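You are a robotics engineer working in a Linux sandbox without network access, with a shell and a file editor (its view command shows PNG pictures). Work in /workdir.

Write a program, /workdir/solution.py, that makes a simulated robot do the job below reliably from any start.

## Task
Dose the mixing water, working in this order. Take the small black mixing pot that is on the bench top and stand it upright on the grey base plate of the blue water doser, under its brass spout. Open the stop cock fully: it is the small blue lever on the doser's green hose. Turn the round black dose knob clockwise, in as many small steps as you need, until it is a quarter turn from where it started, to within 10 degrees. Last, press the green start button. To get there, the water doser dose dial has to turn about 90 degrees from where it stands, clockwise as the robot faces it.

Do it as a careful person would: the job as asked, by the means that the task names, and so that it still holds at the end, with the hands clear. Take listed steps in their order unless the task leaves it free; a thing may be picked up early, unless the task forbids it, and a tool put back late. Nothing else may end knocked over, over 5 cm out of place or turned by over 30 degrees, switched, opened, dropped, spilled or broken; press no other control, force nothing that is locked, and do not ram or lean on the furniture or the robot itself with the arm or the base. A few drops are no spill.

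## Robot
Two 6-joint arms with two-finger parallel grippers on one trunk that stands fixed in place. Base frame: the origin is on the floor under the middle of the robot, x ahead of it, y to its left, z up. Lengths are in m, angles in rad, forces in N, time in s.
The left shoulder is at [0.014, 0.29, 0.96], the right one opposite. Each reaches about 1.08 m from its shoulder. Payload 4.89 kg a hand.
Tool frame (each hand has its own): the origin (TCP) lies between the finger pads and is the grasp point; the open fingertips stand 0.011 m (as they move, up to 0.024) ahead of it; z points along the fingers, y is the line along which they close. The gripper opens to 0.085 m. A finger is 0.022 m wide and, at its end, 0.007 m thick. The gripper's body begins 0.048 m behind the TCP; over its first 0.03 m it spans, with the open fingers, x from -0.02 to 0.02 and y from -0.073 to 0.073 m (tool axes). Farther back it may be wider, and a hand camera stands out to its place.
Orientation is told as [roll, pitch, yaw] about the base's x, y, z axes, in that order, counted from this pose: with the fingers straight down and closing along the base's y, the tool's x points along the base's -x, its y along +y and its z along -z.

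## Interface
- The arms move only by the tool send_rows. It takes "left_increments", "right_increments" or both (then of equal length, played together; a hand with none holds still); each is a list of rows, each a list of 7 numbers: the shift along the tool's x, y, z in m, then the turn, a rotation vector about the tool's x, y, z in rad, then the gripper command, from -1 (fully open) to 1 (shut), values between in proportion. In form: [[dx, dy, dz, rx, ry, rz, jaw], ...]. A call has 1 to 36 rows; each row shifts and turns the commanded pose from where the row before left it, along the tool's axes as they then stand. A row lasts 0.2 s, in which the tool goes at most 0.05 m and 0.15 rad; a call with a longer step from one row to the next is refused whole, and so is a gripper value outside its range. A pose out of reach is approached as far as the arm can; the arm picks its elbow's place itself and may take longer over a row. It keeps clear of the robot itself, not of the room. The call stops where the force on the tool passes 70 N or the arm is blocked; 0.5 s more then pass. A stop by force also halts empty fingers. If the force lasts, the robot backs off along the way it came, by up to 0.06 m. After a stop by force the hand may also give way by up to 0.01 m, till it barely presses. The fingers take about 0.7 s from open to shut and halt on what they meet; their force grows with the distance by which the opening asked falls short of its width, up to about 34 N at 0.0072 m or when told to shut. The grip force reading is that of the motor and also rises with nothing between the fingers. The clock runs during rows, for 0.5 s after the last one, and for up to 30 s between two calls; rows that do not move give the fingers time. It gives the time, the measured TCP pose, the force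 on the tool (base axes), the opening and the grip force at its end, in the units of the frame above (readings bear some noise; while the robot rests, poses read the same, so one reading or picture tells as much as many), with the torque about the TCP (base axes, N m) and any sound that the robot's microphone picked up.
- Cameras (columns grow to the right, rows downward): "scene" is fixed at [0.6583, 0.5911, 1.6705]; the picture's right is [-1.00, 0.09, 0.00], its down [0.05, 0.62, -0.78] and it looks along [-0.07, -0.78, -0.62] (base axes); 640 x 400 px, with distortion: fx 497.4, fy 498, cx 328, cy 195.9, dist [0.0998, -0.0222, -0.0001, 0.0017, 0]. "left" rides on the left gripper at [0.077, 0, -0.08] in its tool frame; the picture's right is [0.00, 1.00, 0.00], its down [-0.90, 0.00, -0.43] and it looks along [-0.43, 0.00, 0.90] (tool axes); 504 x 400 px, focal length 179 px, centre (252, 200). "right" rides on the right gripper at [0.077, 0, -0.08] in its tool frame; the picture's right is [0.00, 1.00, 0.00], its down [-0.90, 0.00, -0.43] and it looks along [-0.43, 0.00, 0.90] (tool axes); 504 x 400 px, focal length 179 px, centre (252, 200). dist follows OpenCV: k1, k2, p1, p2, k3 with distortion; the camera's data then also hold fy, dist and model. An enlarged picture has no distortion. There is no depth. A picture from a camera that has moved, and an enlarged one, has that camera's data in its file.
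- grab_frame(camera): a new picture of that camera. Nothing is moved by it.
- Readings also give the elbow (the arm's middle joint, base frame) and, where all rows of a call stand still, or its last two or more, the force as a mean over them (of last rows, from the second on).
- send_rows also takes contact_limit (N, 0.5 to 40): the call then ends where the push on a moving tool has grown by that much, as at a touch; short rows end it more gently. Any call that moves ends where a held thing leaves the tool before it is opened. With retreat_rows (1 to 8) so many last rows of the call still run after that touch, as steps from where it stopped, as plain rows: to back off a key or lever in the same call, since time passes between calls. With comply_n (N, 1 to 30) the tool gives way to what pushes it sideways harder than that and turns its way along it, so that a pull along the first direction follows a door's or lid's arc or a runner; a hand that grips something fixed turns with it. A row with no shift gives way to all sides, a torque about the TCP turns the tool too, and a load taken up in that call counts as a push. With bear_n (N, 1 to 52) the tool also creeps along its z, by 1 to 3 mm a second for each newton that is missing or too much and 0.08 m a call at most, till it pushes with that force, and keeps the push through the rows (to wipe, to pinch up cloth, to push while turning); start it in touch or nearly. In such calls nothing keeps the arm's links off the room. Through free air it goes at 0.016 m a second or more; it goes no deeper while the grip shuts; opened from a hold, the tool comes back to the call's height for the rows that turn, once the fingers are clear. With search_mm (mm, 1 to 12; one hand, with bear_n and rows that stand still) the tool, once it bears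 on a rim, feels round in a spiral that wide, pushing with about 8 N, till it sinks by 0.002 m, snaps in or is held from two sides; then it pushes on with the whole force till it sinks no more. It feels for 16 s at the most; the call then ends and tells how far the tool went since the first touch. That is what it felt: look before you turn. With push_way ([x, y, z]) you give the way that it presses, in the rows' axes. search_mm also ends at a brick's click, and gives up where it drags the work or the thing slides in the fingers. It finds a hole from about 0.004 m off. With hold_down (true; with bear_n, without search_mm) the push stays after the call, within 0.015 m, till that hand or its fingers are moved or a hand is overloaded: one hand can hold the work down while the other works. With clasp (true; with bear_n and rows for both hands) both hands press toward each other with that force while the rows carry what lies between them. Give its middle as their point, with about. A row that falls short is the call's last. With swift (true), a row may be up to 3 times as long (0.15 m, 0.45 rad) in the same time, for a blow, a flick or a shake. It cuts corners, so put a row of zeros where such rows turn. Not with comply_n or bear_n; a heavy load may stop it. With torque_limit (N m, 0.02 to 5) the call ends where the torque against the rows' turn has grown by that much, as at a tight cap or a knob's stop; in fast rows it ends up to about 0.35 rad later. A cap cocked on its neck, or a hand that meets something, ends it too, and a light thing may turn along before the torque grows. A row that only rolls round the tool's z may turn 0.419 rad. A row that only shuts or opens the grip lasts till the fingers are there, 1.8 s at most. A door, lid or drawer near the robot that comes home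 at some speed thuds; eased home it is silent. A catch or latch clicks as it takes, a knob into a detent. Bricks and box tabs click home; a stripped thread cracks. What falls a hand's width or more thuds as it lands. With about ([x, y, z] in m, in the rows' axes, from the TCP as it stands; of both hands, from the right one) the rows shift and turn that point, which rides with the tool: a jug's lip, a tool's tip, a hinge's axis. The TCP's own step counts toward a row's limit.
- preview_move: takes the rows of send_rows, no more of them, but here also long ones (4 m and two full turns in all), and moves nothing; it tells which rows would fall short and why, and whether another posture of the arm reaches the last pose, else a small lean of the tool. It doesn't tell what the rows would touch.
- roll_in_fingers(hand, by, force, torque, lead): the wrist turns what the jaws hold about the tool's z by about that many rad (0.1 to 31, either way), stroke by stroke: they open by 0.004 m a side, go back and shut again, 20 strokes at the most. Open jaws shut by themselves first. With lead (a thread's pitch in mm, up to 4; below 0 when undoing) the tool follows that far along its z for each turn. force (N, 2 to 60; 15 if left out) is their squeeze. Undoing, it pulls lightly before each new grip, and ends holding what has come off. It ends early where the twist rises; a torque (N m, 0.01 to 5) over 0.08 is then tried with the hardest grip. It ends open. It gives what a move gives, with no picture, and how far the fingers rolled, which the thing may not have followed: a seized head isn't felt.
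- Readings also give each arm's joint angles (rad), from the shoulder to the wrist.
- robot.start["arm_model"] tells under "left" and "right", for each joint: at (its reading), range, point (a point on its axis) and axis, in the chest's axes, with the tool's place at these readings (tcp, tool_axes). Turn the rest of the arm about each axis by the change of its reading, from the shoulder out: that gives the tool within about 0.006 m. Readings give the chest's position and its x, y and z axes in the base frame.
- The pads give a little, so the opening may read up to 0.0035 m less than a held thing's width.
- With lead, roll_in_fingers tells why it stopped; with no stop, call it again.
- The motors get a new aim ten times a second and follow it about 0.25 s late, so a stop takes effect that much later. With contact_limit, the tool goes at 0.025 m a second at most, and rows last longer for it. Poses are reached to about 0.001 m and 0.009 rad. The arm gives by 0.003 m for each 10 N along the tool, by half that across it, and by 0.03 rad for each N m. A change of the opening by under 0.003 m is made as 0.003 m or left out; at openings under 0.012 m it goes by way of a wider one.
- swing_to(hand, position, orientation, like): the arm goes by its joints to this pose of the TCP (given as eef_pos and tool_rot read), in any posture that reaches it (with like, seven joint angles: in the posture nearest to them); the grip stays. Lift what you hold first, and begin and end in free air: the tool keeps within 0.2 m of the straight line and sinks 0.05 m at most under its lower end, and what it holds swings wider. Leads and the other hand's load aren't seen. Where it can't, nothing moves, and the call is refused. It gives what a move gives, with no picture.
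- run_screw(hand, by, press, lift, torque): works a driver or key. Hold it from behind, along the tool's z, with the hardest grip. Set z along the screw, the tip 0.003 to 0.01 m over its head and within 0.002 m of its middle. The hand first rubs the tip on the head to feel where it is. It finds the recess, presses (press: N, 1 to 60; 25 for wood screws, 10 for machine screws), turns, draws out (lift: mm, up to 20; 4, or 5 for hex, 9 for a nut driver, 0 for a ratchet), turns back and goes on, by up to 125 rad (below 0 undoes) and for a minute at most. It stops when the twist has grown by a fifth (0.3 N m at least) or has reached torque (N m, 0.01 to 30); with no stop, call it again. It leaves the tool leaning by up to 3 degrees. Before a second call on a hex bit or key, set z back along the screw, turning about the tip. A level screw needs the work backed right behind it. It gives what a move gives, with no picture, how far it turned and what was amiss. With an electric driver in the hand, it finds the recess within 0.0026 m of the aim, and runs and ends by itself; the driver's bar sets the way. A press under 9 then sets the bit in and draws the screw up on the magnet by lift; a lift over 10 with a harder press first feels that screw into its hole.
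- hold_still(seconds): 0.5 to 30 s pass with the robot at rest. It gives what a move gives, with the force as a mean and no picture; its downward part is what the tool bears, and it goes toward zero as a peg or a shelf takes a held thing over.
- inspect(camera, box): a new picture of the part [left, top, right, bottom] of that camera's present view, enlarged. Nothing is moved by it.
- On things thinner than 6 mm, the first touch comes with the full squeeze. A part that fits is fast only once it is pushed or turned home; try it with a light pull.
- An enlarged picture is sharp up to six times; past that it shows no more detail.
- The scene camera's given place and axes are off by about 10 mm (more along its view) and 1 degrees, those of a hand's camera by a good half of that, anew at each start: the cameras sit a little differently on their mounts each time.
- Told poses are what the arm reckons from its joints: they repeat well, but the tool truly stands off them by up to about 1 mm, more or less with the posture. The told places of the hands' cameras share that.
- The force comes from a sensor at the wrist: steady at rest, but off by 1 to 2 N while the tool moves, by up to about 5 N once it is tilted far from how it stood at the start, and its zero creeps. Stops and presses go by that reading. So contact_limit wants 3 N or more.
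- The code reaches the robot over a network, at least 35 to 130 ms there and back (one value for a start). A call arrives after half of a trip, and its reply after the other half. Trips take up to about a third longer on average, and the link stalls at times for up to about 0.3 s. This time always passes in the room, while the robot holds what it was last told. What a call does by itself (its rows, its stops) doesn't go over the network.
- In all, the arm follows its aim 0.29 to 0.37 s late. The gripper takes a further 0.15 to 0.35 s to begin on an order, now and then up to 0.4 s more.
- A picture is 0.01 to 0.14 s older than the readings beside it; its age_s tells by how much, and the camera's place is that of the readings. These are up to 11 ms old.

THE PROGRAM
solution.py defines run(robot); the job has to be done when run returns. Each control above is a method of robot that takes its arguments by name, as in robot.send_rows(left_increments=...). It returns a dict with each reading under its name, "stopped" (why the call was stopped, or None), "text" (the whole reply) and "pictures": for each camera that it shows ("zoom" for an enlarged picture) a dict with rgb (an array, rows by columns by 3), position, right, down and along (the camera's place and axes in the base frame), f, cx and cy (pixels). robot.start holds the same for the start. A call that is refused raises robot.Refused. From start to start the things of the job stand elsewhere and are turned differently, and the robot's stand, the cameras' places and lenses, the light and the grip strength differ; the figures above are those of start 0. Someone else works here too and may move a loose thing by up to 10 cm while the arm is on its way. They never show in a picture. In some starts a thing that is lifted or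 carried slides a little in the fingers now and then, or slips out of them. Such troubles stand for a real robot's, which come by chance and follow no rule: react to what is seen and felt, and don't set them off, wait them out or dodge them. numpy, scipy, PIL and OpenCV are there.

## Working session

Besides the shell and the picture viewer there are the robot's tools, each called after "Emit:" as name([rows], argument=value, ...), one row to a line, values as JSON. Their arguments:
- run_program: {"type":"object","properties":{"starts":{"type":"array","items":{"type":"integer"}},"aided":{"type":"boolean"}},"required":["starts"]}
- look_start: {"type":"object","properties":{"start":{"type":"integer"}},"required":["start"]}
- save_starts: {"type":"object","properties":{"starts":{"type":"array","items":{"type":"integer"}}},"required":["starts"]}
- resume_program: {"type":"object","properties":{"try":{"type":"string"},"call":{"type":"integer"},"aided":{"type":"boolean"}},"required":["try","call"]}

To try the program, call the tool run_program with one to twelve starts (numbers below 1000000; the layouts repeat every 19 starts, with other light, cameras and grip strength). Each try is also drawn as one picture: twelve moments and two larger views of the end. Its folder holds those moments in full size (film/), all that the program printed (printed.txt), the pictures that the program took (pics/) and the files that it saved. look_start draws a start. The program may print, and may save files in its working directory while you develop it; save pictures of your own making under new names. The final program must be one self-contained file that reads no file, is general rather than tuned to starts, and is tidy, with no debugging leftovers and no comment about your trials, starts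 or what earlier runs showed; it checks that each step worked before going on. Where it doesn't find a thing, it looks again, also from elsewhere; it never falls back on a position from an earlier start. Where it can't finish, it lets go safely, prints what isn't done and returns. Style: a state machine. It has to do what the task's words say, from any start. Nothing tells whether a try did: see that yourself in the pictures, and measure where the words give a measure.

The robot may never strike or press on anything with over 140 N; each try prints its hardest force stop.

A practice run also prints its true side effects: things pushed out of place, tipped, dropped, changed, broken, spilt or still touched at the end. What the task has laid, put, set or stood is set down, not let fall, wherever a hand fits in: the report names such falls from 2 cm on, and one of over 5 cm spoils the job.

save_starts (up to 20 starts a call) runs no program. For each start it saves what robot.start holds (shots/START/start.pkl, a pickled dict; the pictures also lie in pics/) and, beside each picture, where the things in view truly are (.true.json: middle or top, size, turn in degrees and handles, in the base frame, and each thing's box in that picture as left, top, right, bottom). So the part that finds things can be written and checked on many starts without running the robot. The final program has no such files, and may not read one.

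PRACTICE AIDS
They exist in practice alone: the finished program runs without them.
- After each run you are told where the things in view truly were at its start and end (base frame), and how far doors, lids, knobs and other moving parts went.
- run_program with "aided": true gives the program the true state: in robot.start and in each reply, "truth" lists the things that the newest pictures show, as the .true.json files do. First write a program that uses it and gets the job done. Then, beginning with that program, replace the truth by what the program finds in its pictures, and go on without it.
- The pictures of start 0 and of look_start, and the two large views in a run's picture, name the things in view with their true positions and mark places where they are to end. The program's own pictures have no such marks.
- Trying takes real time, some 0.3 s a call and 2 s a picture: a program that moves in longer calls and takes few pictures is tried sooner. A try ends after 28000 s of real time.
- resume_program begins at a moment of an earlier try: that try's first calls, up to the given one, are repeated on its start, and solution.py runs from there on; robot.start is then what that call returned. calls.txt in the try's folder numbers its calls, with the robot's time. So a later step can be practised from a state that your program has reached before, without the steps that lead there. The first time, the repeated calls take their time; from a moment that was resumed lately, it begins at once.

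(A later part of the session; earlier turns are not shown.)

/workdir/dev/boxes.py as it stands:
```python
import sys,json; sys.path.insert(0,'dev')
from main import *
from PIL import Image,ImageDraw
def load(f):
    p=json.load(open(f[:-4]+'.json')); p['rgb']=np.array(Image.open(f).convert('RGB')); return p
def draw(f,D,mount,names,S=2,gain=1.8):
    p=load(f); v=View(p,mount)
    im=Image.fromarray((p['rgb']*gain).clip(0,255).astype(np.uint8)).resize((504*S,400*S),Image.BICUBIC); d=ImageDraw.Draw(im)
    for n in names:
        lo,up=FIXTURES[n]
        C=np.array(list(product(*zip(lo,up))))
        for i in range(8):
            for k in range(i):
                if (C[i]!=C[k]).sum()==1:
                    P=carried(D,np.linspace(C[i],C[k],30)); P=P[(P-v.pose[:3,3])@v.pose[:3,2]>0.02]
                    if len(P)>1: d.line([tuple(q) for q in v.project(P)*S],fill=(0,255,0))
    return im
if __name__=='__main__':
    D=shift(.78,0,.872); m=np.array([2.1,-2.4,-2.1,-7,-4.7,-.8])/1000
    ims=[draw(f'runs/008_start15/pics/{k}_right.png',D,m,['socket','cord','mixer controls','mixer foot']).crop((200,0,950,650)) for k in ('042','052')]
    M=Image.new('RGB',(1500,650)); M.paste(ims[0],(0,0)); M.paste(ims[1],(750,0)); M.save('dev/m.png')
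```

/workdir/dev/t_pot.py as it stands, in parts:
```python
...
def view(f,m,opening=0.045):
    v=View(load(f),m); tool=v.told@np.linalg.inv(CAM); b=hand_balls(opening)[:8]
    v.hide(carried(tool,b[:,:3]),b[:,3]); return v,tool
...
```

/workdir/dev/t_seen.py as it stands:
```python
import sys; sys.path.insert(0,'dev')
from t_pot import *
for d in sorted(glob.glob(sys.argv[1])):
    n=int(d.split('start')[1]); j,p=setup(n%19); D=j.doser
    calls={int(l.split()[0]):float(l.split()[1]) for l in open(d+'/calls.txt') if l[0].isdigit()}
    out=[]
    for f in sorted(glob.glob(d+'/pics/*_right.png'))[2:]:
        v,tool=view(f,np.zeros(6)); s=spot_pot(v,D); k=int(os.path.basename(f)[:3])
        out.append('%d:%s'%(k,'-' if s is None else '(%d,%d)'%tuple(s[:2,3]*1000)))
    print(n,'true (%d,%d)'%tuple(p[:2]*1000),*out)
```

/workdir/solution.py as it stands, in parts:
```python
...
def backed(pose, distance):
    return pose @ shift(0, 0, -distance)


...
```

Emit:
run_program(starts=[3013,3014,3015,3016,3017,3018,3019,54321,77777,123456,654321,999001])

```text
start 3013: the program ran to its end; ended at 200 s after 106 calls; force stops 0; side effects: none; picture: runs/019_start3013/film.png
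truly, at the start (base frame, m): mixing pot middle [0.54, -0.7, 0.915], turned -31.0 degrees; doser stand top [0.693, -0.481, 0.872], turned 135.0 degrees; water doser stop cock middle [0.867, -0.374, 1.09], turned to 0.0 degrees (shut 0.0, open 90.0); water doser dose dial middle [0.711, -0.402, 1.2], turned to 0.0 degrees (shut 0.0, open 120.0); water doser start button middle [0.647, -0.47, 1.17], slid to -0.0 (shut 0.0, open 0.005); water doser stop button middle [0.608, -0.509, 1.17], slid to -0.0 (shut 0.0, open 0.005); water doser motor valve middle [0.75, -0.537, 1.277], turned to 0.0 degrees (shut 0.0, open 90.0)
truly, at the end (base frame, m): mixing pot middle [0.692, -0.479, 0.927], turned -53.0 degrees; water doser stop cock middle [0.847, -0.394, 1.061], turned to 90.0 degrees (shut 0.0, open 90.0); water doser dose dial middle [0.711, -0.402, 1.2], turned to 87.8 degrees (shut 0.0, open 120.0); water doser start button middle [0.647, -0.47, 1.17], slid to -0.0 (shut 0.0, open 0.005); water doser stop button middle [0.608, -0.509, 1.17], slid to -0.0 (shut 0.0, open 0.005); plaster mixer head middle [0.338, -0.903, 1.302], slid to 0.0 (shut 0.0, open 0.155); water doser motor valve middle [0.75, -0.537, 1.277], turned to -0.0 degrees (shut 0.0, open 90.0)
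truly, parts that move: water doser stop cock turns from 0 (shut) to 90 (open) degrees: 0 at the start, 0 to 90 on the way, 90 at the end; water doser dose dial turns from 0 (shut) to 120 (open) degrees: 0 at the start, 0 to 87.8 on the way, 87.8 at the end; water doser start button slides from 0 (shut) to 5 (open) mm: -0 at the start, -0 to 4.6 on the way, -0 at the end; water doser stop button slides from 0 (shut) to 5 (open) mm: -0 at the start, -0 to -0 on the way, -0 at the end; water doser motor valve turns from 0 (shut) to 90 (open) degrees: 0 at the start, 0 to 89.5 on the way, -0 at the end; plaster mixer speed dial turns from 0 (shut) to 90 (open) degrees: 0 at the start, 0 to 0 on the way, 0 at the end; plaster mixer paddle turns from 0 (shut) to 360 (open) degrees: 0 at the start, 0 to 0 on the way, 0 at the end; plaster mixer switch turns from 0 (shut) to 90 (open) degrees: 0 at the start, 0 to 0 on the way, 0 at the end
The water is dosed.

start 3014: the program ran to its end; ended at 209 s after 109 calls; force stops 0; side effects: none; picture: runs/019_start3014/film.png
truly, at the start (base frame, m): mixing pot middle [0.451, -0.783, 0.915], turned 86.0 degrees; doser stand top [0.622, -0.481, 0.872], turned 135.0 degrees; water doser stop cock middle [0.797, -0.374, 1.09], turned to 0.0 degrees (shut 0.0, open 90.0); water doser dose dial middle [0.64, -0.402, 1.2], turned to 0.0 degrees (shut 0.0, open 120.0); water doser start button middle [0.577, -0.47, 1.17], slid to -0.0 (shut 0.0, open 0.005); water doser stop button middle [0.538, -0.509, 1.17], slid to -0.0 (shut 0.0, open 0.005); water doser motor valve middle [0.679, -0.537, 1.277], turned to 0.0 degrees (shut 0.0, open 90.0)
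truly, at the end (base frame, m): mixing pot middle [0.625, -0.485, 0.927], turned 124.0 degrees; doser stand top [0.622, -0.481, 0.872], turned 135.0 degrees; water doser stop cock middle [0.776, -0.394, 1.061], turned to 90.0 degrees (shut 0.0, open 90.0); water doser dose dial middle [0.64, -0.402, 1.2], turned to 89.7 degrees (shut 0.0, open 120.0); water doser start button middle [0.577, -0.47, 1.17], slid to -0.0 (shut 0.0, open 0.005); water doser stop button middle [0.538, -0.509, 1.17], slid to -0.0 (shut 0.0, open 0.005); water doser motor valve middle [0.679, -0.537, 1.277], turned to -0.0 degrees (shut 0.0, open 90.0); plaster mixer head middle [0.267, -0.903, 1.302], slid to 0.0 (shut 0.0, open 0.155)
truly, parts that move: water doser stop cock turns from 0 (shut) to 90 (open) degrees: 0 at the start, 0 to 90 on the way, 90 at the end; water doser dose dial turns from 0 (shut) to 120 (open) degrees: 0 at the start, 0 to 89.7 on the way, 89.7 at the end; water doser start button slides from 0 (shut) to 5 (open) mm: -0 at the start, -0 to 4.6 on the way, -0 at the end; water doser stop button slides from 0 (shut) to 5 (open) mm: -0 at the start, -0 to -0 on the way, -0 at the end; water doser motor valve turns from 0 (shut) to 90 (open) degrees: 0 at the start, 0 to 89.5 on the way, -0 at the end; plaster mixer speed dial turns from 0 (shut) to 90 (open) degrees: 0 at the start, 0 to 0 on the way, 0 at the end; plaster mixer paddle turns from 0 (shut) to 360 (open) degrees: 0 at the start, 0 to 0 on the way, 0 at the end; plaster mixer head slides from 0 (shut) to 155 (open) mm: 0 at the start, 0 to 0 on the way, 0 at the end
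The water is dosed.

start 3015: the program ran to its end; ended at 205 s after 109 calls; force stops 0; side effects: none; picture: runs/019_start3015/film.png
truly, at the start (base frame, m): mixing pot middle [0.382, -0.569, 0.915], turned 166.0 degrees; doser stand top [0.658, -0.516, 0.872], turned 135.0 degrees; water doser stop cock middle [0.832, -0.409, 1.09], turned to 0.0 degrees (shut 0.0, open 90.0); water doser dose dial middle [0.675, -0.438, 1.2], turned to 0.0 degrees (shut 0.0, open 120.0); water doser start button middle [0.612, -0.506, 1.17], slid to -0.0 (shut 0.0, open 0.005); water doser stop button middle [0.573, -0.545, 1.17], slid to -0.0 (shut 0.0, open 0.005); water doser motor valve middle [0.714, -0.573, 1.277], turned to 0.0 degrees (shut 0.0, open 90.0)
truly, at the end (base frame, m): mixing pot middle [0.658, -0.519, 0.927], turned -169.0 degrees; water doser stop cock middle [0.812, -0.43, 1.061], turned to 90.0 degrees (shut 0.0, open 90.0); water doser dose dial middle [0.675, -0.438, 1.2], turned to 90.0 degrees (shut 0.0, open 120.0); water doser start button middle [0.612, -0.506, 1.17], slid to -0.0 (shut 0.0, open 0.005); water doser stop button middle [0.573, -0.545, 1.17], slid to -0.0 (shut 0.0, open 0.005); water doser motor valve middle [0.714, -0.573, 1.277], turned to -0.0 degrees (shut 0.0, open 90.0)
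truly, parts that move: water doser stop cock turns from 0 (shut) to 90 (open) degrees: 0 at the start, 0 to 90 on the way, 90 at the end; water doser dose dial turns from 0 (shut) to 120 (open) degrees: 0 at the start, 0 to 90 on the way, 90 at the end; water doser start button slides from 0 (shut) to 5 (open) mm: -0 at the start, -0 to 4.5 on the way, -0 at the end; water doser stop button slides from 0 (shut) to 5 (open) mm: -0 at the start, -0 to -0 on the way, -0 at the end; water doser motor valve turns from 0 (shut) to 90 (open) degrees: 0 at the start, 0 to 89.5 on the way, -0 at the end; plaster mixer speed dial turns from 0 (shut) to 90 (open) degrees: 0 at the start, 0 to 0 on the way, 0 at the end; plaster mixer paddle turns from 0 (shut) to 360 (open) degrees: 0 at the start, 0 to 0 on the way, 0 at the end
The water is dosed.

start 3016: the program ran to its end; ended at 189 s after 106 calls; force stops 0; side effects: none; picture: runs/019_start3016/film.png
truly, at the start (base frame, m): mixing pot middle [0.778, -0.279, 0.915], turned -128.0 degrees; doser stand top [0.78, 0.05, 0.872], turned 180.0 degrees; water doser stop cock middle [0.828, 0.248, 1.09], turned to 0.0 degrees (shut 0.0, open 90.0); water doser dose dial middle [0.737, 0.118, 1.2], turned to 0.0 degrees (shut 0.0, open 120.0); water doser start button middle [0.74, 0.025, 1.17], slid to -0.0 (shut 0.0, open 0.005); water doser stop button middle [0.74, -0.03, 1.17], slid to -0.0 (shut 0.0, open 0.005)
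truly, at the end (base frame, m): mixing pot middle [0.78, 0.05, 0.927], turned -104.0 degrees; water doser stop cock middle [0.828, 0.22, 1.061], turned to 90.0 degrees (shut 0.0, open 90.0); water doser dose dial middle [0.737, 0.118, 1.2], turned to 89.1 degrees (shut 0.0, open 120.0); water doser start button middle [0.74, 0.025, 1.17], slid to -0.0 (shut 0.0, open 0.005)
truly, parts that move: water doser stop cock turns from 0 (shut) to 90 (open) degrees: 0 at the start, 0 to 90 on the way, 90 at the end; water doser dose dial turns from 0 (shut) to 120 (open) degrees: 0 at the start, 0 to 89.1 on the way, 89.1 at the end; water doser start button slides from 0 (shut) to 5 (open) mm: -0 at the start, -0 to 4.5 on the way, -0 at the end; water doser stop button slides from 0 (shut) to 5 (open) mm: -0 at the start, -0 to -0 on the way, -0 at the end; water doser motor valve turns from 0 (shut) to 90 (open) degrees: 0 at the start, 0 to 89.5 on the way, -0 at the end; plaster mixer paddle turns from 0 (shut) to 360 (open) degrees: 0 at the start, 0 to 0 on the way, 0 at the end; plaster mixer head slides from 0 (shut) to 155 (open) mm: 0 at the start, 0 to 0 on the way, 0 at the end; plaster mixer speed dial turns from 0 (shut) to 90 (open) degrees: 0 at the start, 0 to 0 on the way, 0 at the end
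The water is dosed.

start 3017: the program ran to its end; ended at 197 s after 106 calls; force stops 0; side effects: none; picture: runs/019_start3017/film.png
truly, at the start (base frame, m): mixing pot middle [0.966, -0.345, 0.915], turned 84.0 degrees; doser stand top [0.78, 0.0, 0.872], turned -180.0 degrees; water doser stop cock middle [0.828, 0.199, 1.09], turned to 0.0 degrees (shut 0.0, open 90.0); water doser dose dial middle [0.737, 0.068, 1.2], turned to 0.0 degrees (shut 0.0, open 120.0); water doser start button middle [0.74, -0.025, 1.17], slid to -0.0 (shut 0.0, open 0.005); water doser stop button middle [0.74, -0.08, 1.17], slid to -0.0 (shut 0.0, open 0.005)
truly, at the end (base frame, m): mixing pot middle [0.778, 0.0, 0.927], turned 131.0 degrees; doser stand top [0.78, 0.0, 0.872], turned -180.0 degrees; water doser stop cock middle [0.828, 0.17, 1.061], turned to 90.0 degrees (shut 0.0, open 90.0); water doser dose dial middle [0.737, 0.068, 1.2], turned to 89.3 degrees (shut 0.0, open 120.0); water doser start button middle [0.74, -0.025, 1.17], slid to -0.0 (shut 0.0, open 0.005)
truly, parts that move: water doser stop cock turns from 0 (shut) to 90 (open) degrees: 0 at the start, 0 to 90 on the way, 90 at the end; water doser dose dial turns from 0 (shut) to 120 (open) degrees: 0 at the start, 0 to 89.3 on the way, 89.3 at the end; water doser start button slides from 0 (shut) to 5 (open) mm: -0 at the start, -0 to 4.6 on the way, -0 at the end; water doser stop button slides from 0 (shut) to 5 (open) mm: -0 at the start, -0 to -0 on the way, -0 at the end; water doser motor valve turns from 0 (shut) to 90 (open) degrees: 0 at the start, 0 to 89.5 on the way, -0 at the end; plaster mixer paddle turns from 0 (shut) to 360 (open) degrees: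 0 at the start, 0 to 0 on the way, 0 at the end; plaster mixer head slides from 0 (shut) to 155 (open) mm: 0 at the start, 0 to 0 on the way, 0 at the end; plaster mixer speed dial turns from 0 (shut) to 90 (open) degrees: 0 at the start, 0 to 0 on the way, 0 at the end
The water is dosed.

start 3018: the program ran to its end; ended at 208 s after 116 calls; force stops 0; side effects: none; picture: runs/019_start3018/film.png
truly, at the start (base frame, m): mixing pot middle [0.726, -0.237, 0.915], turned 17.0 degrees; doser stand top [0.78, 0.1, 0.872], turned 180.0 degrees; water doser stop cock middle [0.828, 0.298, 1.09], turned to 0.0 degrees (shut 0.0, open 90.0); water doser dose dial middle [0.737, 0.168, 1.2], turned to 0.0 degrees (shut 0.0, open 120.0); water doser start button middle [0.74, 0.075, 1.17], slid to -0.0 (shut 0.0, open 0.005); water doser stop button middle [0.74, 0.02, 1.17], slid to -0.0 (shut 0.0, open 0.005)
truly, at the end (base frame, m): mixing pot middle [0.781, 0.1, 0.927], turned 43.0 degrees; water doser stop cock middle [0.828, 0.27, 1.061], turned to 90.0 degrees (shut 0.0, open 90.0); water doser dose dial middle [0.737, 0.168, 1.2], turned to 90.0 degrees (shut 0.0, open 120.0); water doser start button middle [0.74, 0.075, 1.17], slid to -0.0 (shut 0.0, open 0.005)
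truly, parts that move: water doser stop cock turns from 0 (shut) to 90 (open) degrees: 0 at the start, 0 to 90 on the way, 90 at the end; water doser dose dial turns from 0 (shut) to 120 (open) degrees: 0 at the start, 0 to 90 on the way, 90 at the end; water doser start button slides from 0 (shut) to 5 (open) mm: -0 at the start, -0 to 4.4 on the way, -0 at the end; water doser stop button slides from 0 (shut) to 5 (open) mm: -0 at the start, -0 to -0 on the way, -0 at the end; water doser motor valve turns from 0 (shut) to 90 (open) degrees: 0 at the start, 0 to 89.5 on the way, -0 at the end; plaster mixer paddle turns from 0 (shut) to 360 (open) degrees: 0 at the start, 0 to 0 on the way, 0 at the end; plaster mixer head slides from 0 (shut) to 155 (open) mm: 0 at the start, 0 to 0 on the way, 0 at the end; plaster mixer speed dial turns from 0 (shut) to 90 (open) degrees: 0 at the start, 0 to 0 on the way, 0 at the end
The water is dosed.

start 3019: the program ran to its end; ended at 192 s after 108 calls; force stops 0; side effects: none; picture: runs/019_start3019/film.png
truly, at the start (base frame, m): mixing pot middle [0.654, -0.218, 0.915], turned 170.0 degrees; doser stand top [0.78, 0.1, 0.872], turned -180.0 degrees; water doser stop cock middle [0.828, 0.299, 1.09], turned to 0.0 degrees (shut 0.0, open 90.0); water doser dose dial middle [0.737, 0.168, 1.2], turned to 0.0 degrees (shut 0.0, open 120.0); water doser start button middle [0.74, 0.075, 1.17], slid to -0.0 (shut 0.0, open 0.005); water doser stop button middle [0.74, 0.02, 1.17], slid to -0.0 (shut 0.0, open 0.005)
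truly, at the end (base frame, m): mixing pot middle [0.78, 0.099, 0.927], turned -166.0 degrees; water doser stop cock middle [0.828, 0.27, 1.061], turned to 90.0 degrees (shut 0.0, open 90.0); water doser dose dial middle [0.737, 0.168, 1.2], turned to 90.3 degrees (shut 0.0, open 120.0); water doser start button middle [0.74, 0.075, 1.17], slid to -0.0 (shut 0.0, open 0.005)
truly, parts that move: water doser stop cock turns from 0 (shut) to 90 (open) degrees: 0 at the start, 0 to 90 on the way, 90 at the end; water doser dose dial turns from 0 (shut) to 120 (open) degrees: 0 at the start, 0 to 90.3 on the way, 90.3 at the end; water doser start button slides from 0 (shut) to 5 (open) mm: -0 at the start, -0 to 4.4 on the way, -0 at the end; water doser stop button slides from 0 (shut) to 5 (open) mm: -0 at the start, -0 to -0 on the way, -0 at the end; water doser motor valve turns from 0 (shut) to 90 (open) degrees: 0 at the start, 0 to 89.5 on the way, -0 at the end; plaster mixer paddle turns from 0 (shut) to 360 (open) degrees: 0 at the start, 0 to 0 on the way, 0 at the end; plaster mixer head slides from 0 (shut) to 155 (open) mm: 0 at the start, 0 to 0 on the way, 0 at the end; plaster mixer speed dial turns from 0 (shut) to 90 (open) degrees: 0 at the start, 0 to 0 on the way, 0 at the end
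The water is dosed.

start 54321: the program ran to its end; ended at 197 s after 106 calls; force stops 0; side effects: none; picture: runs/019_start54321/film.png
truly, at the start (base frame, m): mixing pot middle [0.828, -0.346, 0.915], turned 53.0 degrees; doser stand top [0.83, -0.05, 0.872], turned 180.0 degrees; water doser stop cock middle [0.878, 0.148, 1.09], turned to 0.0 degrees (shut 0.0, open 90.0); water doser dose dial middle [0.787, 0.018, 1.2], turned to 0.0 degrees (shut 0.0, open 120.0); water doser start button middle [0.79, -0.075, 1.17], slid to -0.0 (shut 0.0, open 0.005)
truly, at the end (base frame, m): mixing pot middle [0.828, -0.05, 0.927], turned 77.0 degrees; doser stand top [0.83, -0.05, 0.872], turned 180.0 degrees; water doser stop cock middle [0.878, 0.12, 1.061], turned to 90.0 degrees (shut 0.0, open 90.0); water doser dose dial middle [0.787, 0.018, 1.2], turned to 89.6 degrees (shut 0.0, open 120.0); water doser start button middle [0.79, -0.075, 1.17], slid to -0.0 (shut 0.0, open 0.005)
truly, parts that move: water doser stop cock turns from 0 (shut) to 90 (open) degrees: 0 at the start, 0 to 90 on the way, 90 at the end; water doser dose dial turns from 0 (shut) to 120 (open) degrees: 0 at the start, 0 to 89.6 on the way, 89.6 at the end; water doser start button slides from 0 (shut) to 5 (open) mm: -0 at the start, -0 to 4.5 on the way, -0 at the end; water doser stop button slides from 0 (shut) to 5 (open) mm: -0 at the start, -0 to -0 on the way, -0 at the end; water doser motor valve turns from 0 (shut) to 90 (open) degrees: 0 at the start, 0 to 89.5 on the way, -0 at the end; plaster mixer paddle turns from 0 (shut) to 360 (open) degrees: 0 at the start, 0 to 0 on the way, 0 at the end; plaster mixer head slides from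 0 (shut) to 155 (open) mm: 0 at the start, 0 to 0 on the way, 0 at the end; plaster mixer speed dial turns from 0 (shut) to 90 (open) degrees: 0 at the start, 0 to 0 on the way, 0 at the end
The water is dosed.

start 77777: the program ran to its end; ended at 185 s after 104 calls; force stops 0; side effects: none; picture: runs/019_start77777/film.png
truly, at the start (base frame, m): mixing pot middle [0.682, -0.189, 0.915], turned -157.0 degrees; doser stand top [0.83, 0.05, 0.872], turned 180.0 degrees; water doser stop cock middle [0.878, 0.248, 1.09], turned to 0.0 degrees (shut 0.0, open 90.0); water doser dose dial middle [0.787, 0.118, 1.2], turned to 0.0 degrees (shut 0.0, open 120.0); water doser start button middle [0.79, 0.025, 1.17], slid to -0.0 (shut 0.0, open 0.005)
truly, at the end (base frame, m): mixing pot middle [0.833, 0.051, 0.927], turned -131.0 degrees; doser stand top [0.83, 0.05, 0.872], turned 180.0 degrees; water doser stop cock middle [0.878, 0.22, 1.061], turned to 90.0 degrees (shut 0.0, open 90.0); water doser dose dial middle [0.787, 0.118, 1.2], turned to 89.7 degrees (shut 0.0, open 120.0); water doser start button middle [0.79, 0.025, 1.17], slid to -0.0 (shut 0.0, open 0.005)
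truly, parts that move: water doser stop cock turns from 0 (shut) to 90 (open) degrees: 0 at the start, 0 to 90 on the way, 90 at the end; water doser dose dial turns from 0 (shut) to 120 (open) degrees: 0 at the start, 0 to 89.7 on the way, 89.7 at the end; water doser start button slides from 0 (shut) to 5 (open) mm: -0 at the start, -0 to 4.5 on the way, -0 at the end; water doser stop button slides from 0 (shut) to 5 (open) mm: -0 at the start, -0 to -0 on the way, -0 at the end; water doser motor valve turns from 0 (shut) to 90 (open) degrees: 0 at the start, 0 to 89.5 on the way, -0 at the end; plaster mixer paddle turns from 0 (shut) to 360 (open) degrees: 0 at the start, 0 to 0 on the way, 0 at the end; plaster mixer head slides from 0 (shut) to 155 (open) mm: 0 at the start, 0 to 0 on the way, 0 at the end; plaster mixer speed dial turns from 0 (shut) to 90 (open) degrees: 0 at the start, 0 to 0 on the way, 0 at the end
The water is dosed.

start 123456: the program ran to its end; ended at 191 s after 105 calls; force stops 0; side effects: none; picture: runs/019_start123456/film.png
truly, at the start (base frame, m): mixing pot middle [0.382, -0.569, 0.915], turned 166.0 degrees; doser stand top [0.658, -0.516, 0.872], turned 135.0 degrees; water doser stop cock middle [0.832, -0.409, 1.09], turned to 0.0 degrees (shut 0.0, open 90.0); water doser dose dial middle [0.675, -0.438, 1.2], turned to 0.0 degrees (shut 0.0, open 120.0); water doser start button middle [0.612, -0.506, 1.17], slid to -0.0 (shut 0.0, open 0.005); water doser stop button middle [0.573, -0.545, 1.17], slid to -0.0 (shut 0.0, open 0.005)
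truly, at the end (base frame, m): mixing pot middle [0.659, -0.518, 0.927], turned -169.0 degrees; water doser stop cock middle [0.812, -0.43, 1.061], turned to 90.0 degrees (shut 0.0, open 90.0); water doser dose dial middle [0.675, -0.438, 1.2], turned to 90.0 degrees (shut 0.0, open 120.0); water doser start button middle [0.612, -0.506, 1.17], slid to -0.0 (shut 0.0, open 0.005); water doser stop button middle [0.573, -0.545, 1.17], slid to -0.0 (shut 0.0, open 0.005); water doser motor valve middle [0.714, -0.573, 1.277], turned to -0.0 degrees (shut 0.0, open 90.0)
truly, parts that move: water doser stop cock turns from 0 (shut) to 90 (open) degrees: 0 at the start, 0 to 90 on the way, 90 at the end; water doser dose dial turns from 0 (shut) to 120 (open) degrees: 0 at the start, 0 to 90 on the way, 90 at the end; water doser start button slides from 0 (shut) to 5 (open) mm: -0 at the start, -0 to 4.5 on the way, -0 at the end; water doser stop button slides from 0 (shut) to 5 (open) mm: -0 at the start, -0 to -0 on the way, -0 at the end; water doser motor valve turns from 0 (shut) to 90 (open) degrees: 0 at the start, 0 to 89.5 on the way, -0 at the end; plaster mixer speed dial turns from 0 (shut) to 90 (open) degrees: 0 at the start, 0 to 0 on the way, 0 at the end; plaster mixer paddle turns from 0 (shut) to 360 (open) degrees: 0 at the start, 0 to 0 on the way, 0 at the end
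The water is dosed.

start 654321: the program ran to its end; ended at 218 s after 119 calls; force stops 0; side effects: none; picture: runs/019_start654321/film.png
truly, at the start (base frame, m): mixing pot middle [0.696, -0.233, 0.915], turned -144.0 degrees; doser stand top [0.78, 0.1, 0.872], turned 180.0 degrees; water doser stop cock middle [0.828, 0.298, 1.09], turned to 0.0 degrees (shut 0.0, open 90.0); water doser dose dial middle [0.737, 0.168, 1.2], turned to 0.0 degrees (shut 0.0, open 120.0); water doser start button middle [0.74, 0.075, 1.17], slid to -0.0 (shut 0.0, open 0.005); water doser stop button middle [0.74, 0.02, 1.17], slid to -0.0 (shut 0.0, open 0.005)
truly, at the end (base frame, m): mixing pot middle [0.78, 0.099, 0.927], turned -121.0 degrees; water doser stop cock middle [0.828, 0.27, 1.061], turned to 90.0 degrees (shut 0.0, open 90.0); water doser dose dial middle [0.737, 0.168, 1.2], turned to 90.4 degrees (shut 0.0, open 120.0); water doser start button middle [0.74, 0.075, 1.17], slid to -0.0 (shut 0.0, open 0.005)
truly, parts that move: water doser stop cock turns from 0 (shut) to 90 (open) degrees: 0 at the start, 0 to 90 on the way, 90 at the end; water doser dose dial turns from 0 (shut) to 120 (open) degrees: 0 at the start, 0 to 90.4 on the way, 90.4 at the end; water doser start button slides from 0 (shut) to 5 (open) mm: -0 at the start, -0 to 4.6 on the way, -0 at the end; water doser stop button slides from 0 (shut) to 5 (open) mm: -0 at the start, -0 to -0 on the way, -0 at the end; water doser motor valve turns from 0 (shut) to 90 (open) degrees: 0 at the start, 0 to 89.5 on the way, -0 at the end; plaster mixer paddle turns from 0 (shut) to 360 (open) degrees: 0 at the start, 0 to 0 on the way, 0 at the end; plaster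 mixer head slides from 0 (shut) to 155 (open) mm: 0 at the start, 0 to 0 on the way, 0 at the end; plaster mixer speed dial turns from 0 (shut) to 90 (open) degrees: 0 at the start, 0 to 0 on the way, 0 at the end
The water is dosed.

start 999001: the program ran to its end; ended at 197 s after 110 calls; force stops 0; side effects: none; picture: runs/019_start999001/film.png
truly, at the start (base frame, m): mixing pot middle [0.828, -0.346, 0.915], turned 53.0 degrees; doser stand top [0.83, -0.05, 0.872], turned 180.0 degrees; water doser stop cock middle [0.878, 0.148, 1.09], turned to 0.0 degrees (shut 0.0, open 90.0); water doser dose dial middle [0.787, 0.018, 1.2], turned to 0.0 degrees (shut 0.0, open 120.0); water doser start button middle [0.79, -0.075, 1.17], slid to -0.0 (shut 0.0, open 0.005)
truly, at the end (base frame, m): mixing pot middle [0.83, -0.051, 0.927], turned 76.0 degrees; water doser stop cock middle [0.878, 0.12, 1.061], turned to 90.0 degrees (shut 0.0, open 90.0); water doser dose dial middle [0.787, 0.018, 1.2], turned to 90.9 degrees (shut 0.0, open 120.0); water doser start button middle [0.79, -0.075, 1.17], slid to -0.0 (shut 0.0, open 0.005)
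truly, parts that move: water doser stop cock turns from 0 (shut) to 90 (open) degrees: 0 at the start, 0 to 90 on the way, 90 at the end; water doser dose dial turns from 0 (shut) to 120 (open) degrees: 0 at the start, 0 to 90.9 on the way, 90.9 at the end; water doser start button slides from 0 (shut) to 5 (open) mm: -0 at the start, -0 to 4.6 on the way, -0 at the end; water doser stop button slides from 0 (shut) to 5 (open) mm: -0 at the start, -0 to -0 on the way, -0 at the end; water doser motor valve turns from 0 (shut) to 90 (open) degrees: 0 at the start, 0 to 89.5 on the way, -0 at the end; plaster mixer paddle turns from 0 (shut) to 360 (open) degrees: 0 at the start, 0 to 0 on the way, 0 at the end; plaster mixer head slides from 0 (shut) to 155 (open) mm: 0 at the start, 0 to 0 on the way, 0 at the end; plaster mixer speed dial turns from 0 (shut) to 90 (open) degrees: 0 at the start, 0 to 0 on the way, 0 at the end
The water is dosed.
```

```bash
cd /workdir; OMP_NUM_THREADS=1 python dev/t_seen.py 'runs/019_*'; python - <<'EOF'
import glob
for d in sorted(glob.glob('runs/019_*')):
    c=[l.split() for l in open(d+'/calls.txt') if l[0].isdigit()]
    t=[float(x[1]) for x in c]; k=[x[3] for x in c]
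    i=[i for i in range(len(k)-8) if k[i]=='grab_frame' and all(x=='send_rows' for x in k[i+1:i+8])]
    for a in i:
        b=a+1
        while k[b]=='send_rows': b+=1
        print(d[9:],[round(t[j]-t[j-1],1) for j in range(a+1,b)])
EOF
ls runs/019_start3013/film; cmp solution.py runs/019_start3013/solution.py && echo same
```

```text
123456 true (-157,-232) 26:(-172,-229) 30:(-168,-235) 32:(-168,-235) 35:(-168,-234) 49:(-6,-8)
3013 true (46,-263) 26:(38,-261) 31:(38,-263) 34:(37,-263) 36:(38,-263) 50:(-10,3)
3014 true (92,-334) 30:(83,-327) 35:(81,-337) 38:(83,-337) 40:(82,-337) 54:(0,-11)
3015 true (-157,-232) 26:(-147,-241) 30:(-146,-232) 32:- 35:- 49:(13,1)
3016 true (-2,-329) 26:(-25,-327) 30:(-22,-335) 32:(-21,-335) 35:(-21,-334) 49:(-15,-14)
3017 true (185,-345) 25:(181,-349) 29:(172,-347) 31:(173,-347) 34:(174,-347) 48:(-7,-11)
3018 true (-54,-336) 25:(-56,-333) 29:(-57,-333) 31:(-57,-333) 34:- 40:(19,-338) 44:(16,-340) 46:(15,-339) 49:(16,-339) 63:(-3,0)
3019 true (-126,-318) 25:(-130,-311) 29:(-131,-310) 31:(-131,-310) 34:(-131,-310) 48:(-8,3)
54321 true (-2,-296) 25:(-10,-298) 29:(-12,-298) 31:(-11,-298) 34:(-12,-298) 48:(-10,-6)
654321 true (-84,-333) 27:(-87,-329) 31:(-90,-331) 33:(-38,-326) 39:(-34,-324) 43:(-38,-325) 45:(-37,-326) 48:(-37,-325) 62:(-6,-1)
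77777 true (-147,-238) 25:(-145,-236) 29:(-147,-235) 31:(-147,-236) 34:(-146,-236) 48:(1,4)
999001 true (-2,-296) 25:(8,-289) 29:(4,-286) 31:(4,-286) 34:(4,-286) 48:(2,10)
start123456 [3.3, 1.5, 2.3, 5.9, 5.8, 3.7, 1.5, 2.4]
start3013 [3.4, 1.6, 2.3, 6.4, 6.4, 3.8, 1.6, 2.6]
start3014 [3.3, 2.2, 2.3, 7.6, 7.0, 1.2, 1.5, 2.6]
start3015 [3.4, 1.5, 2.3, 5.9, 5.9, 3.7, 2.0, 2.5]
start3016 [3.3, 2.0, 2.1, 6.9, 6.8, 3.6, 1.4, 2.5]
start3017 [3.2, 1.7, 2.2, 5.6, 12.1, 3.8, 1.4, 2.5]
start3018 [3.3, 1.5, 2.2, 7.1, 7.4, 3.9, 1.5, 2.5]
start3019 [3.2, 1.7, 2.2, 7.2, 7.0, 3.9, 1.5, 2.6]
start54321 [3.3, 1.9, 2.2, 6.3, 6.2, 3.8, 1.9, 2.5]
start654321 [3.3, 2.2, 2.3, 7.0, 7.0, 3.9, 1.6, 2.6]
start77777 [3.3, 1.5, 2.2, 5.9, 5.8, 3.9, 1.5, 2.5]
start999001 [3.3, 1.7, 2.2, 6.3, 6.3, 3.8, 1.5, 2.3]
00_0s.png
01_13s.png
02_30s.png
03_46s.png
04_68s.png
05_80s.png
06_101s.png
07_113s.png
08_135s.png
09_152s.png
10_182s.png
11_200s.png
same
```

```bash
cd /workdir; python - <<'EOF'
import glob,cv2,numpy as np
t=[]
for d in sorted(glob.glob('runs/019_*')):
    im=cv2.imread(d+'/film.png')[600:1000,:640]; im=cv2.resize(im,(400,250),interpolation=cv2.INTER_AREA)
    cv2.putText(im,d.split('start')[1],(4,18),0,0.6,(255,255,255),2); t.append(im)
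cv2.imwrite('dev/ends019.png',np.vstack([np.hstack(t[i:i+3]) for i in range(0,12,3)]))
EOF
```

```text
(no output)
```

View /workdir/dev/ends019.png

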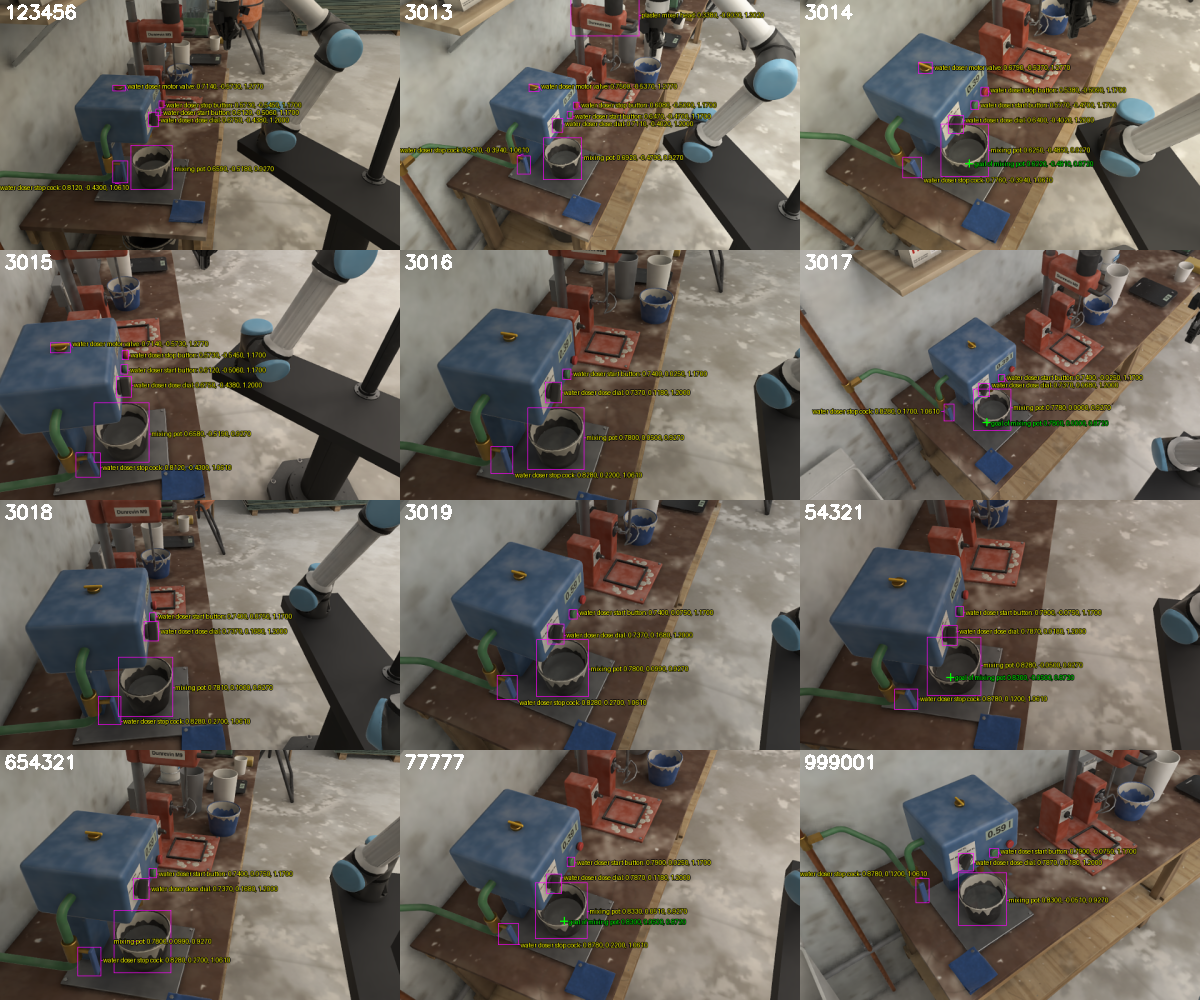

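```bash
cd /workdir; python - <<'EOF'
import sys; sys.path.insert(0,'dev')
from t_pot import *
for d in sorted(glob.glob('runs/019_*')):
    f=sorted(glob.glob(d+'/pics/*_right.png'))
    z=[backed(view(x,np.zeros(6))[1],-b)[2,3] for x,b in ((f[-2],0.058),(f[-1],0.12))]
    print(d[9:],'let go %.0f mm higher than a firm hold would give'%((z[1]-z[0]-0.012)*1000))
EOF
cmp solution.py dev/final_v15.py && echo final in place; grep -cE 'DEV|note\(|open\(' solution.py
```

```text
start123456 let go -1 mm higher than a firm hold would give
start3013 let go -2 mm higher than a firm hold would give
start3014 let go 27 mm higher than a firm hold would give
start3015 let go -1 mm higher than a firm hold would give
start3016 let go -1 mm higher than a firm hold would give
start3017 let go -0 mm higher than a firm hold would give
start3018 let go -1 mm higher than a firm hold would give
start3019 let go -1 mm higher than a firm hold would give
start54321 let go -1 mm higher than a firm hold would give
start654321 let go 0 mm higher than a firm hold would give
start77777 let go -1 mm higher than a firm hold would give
start999001 let go 0 mm higher than a firm hold would give
final in place
0
```

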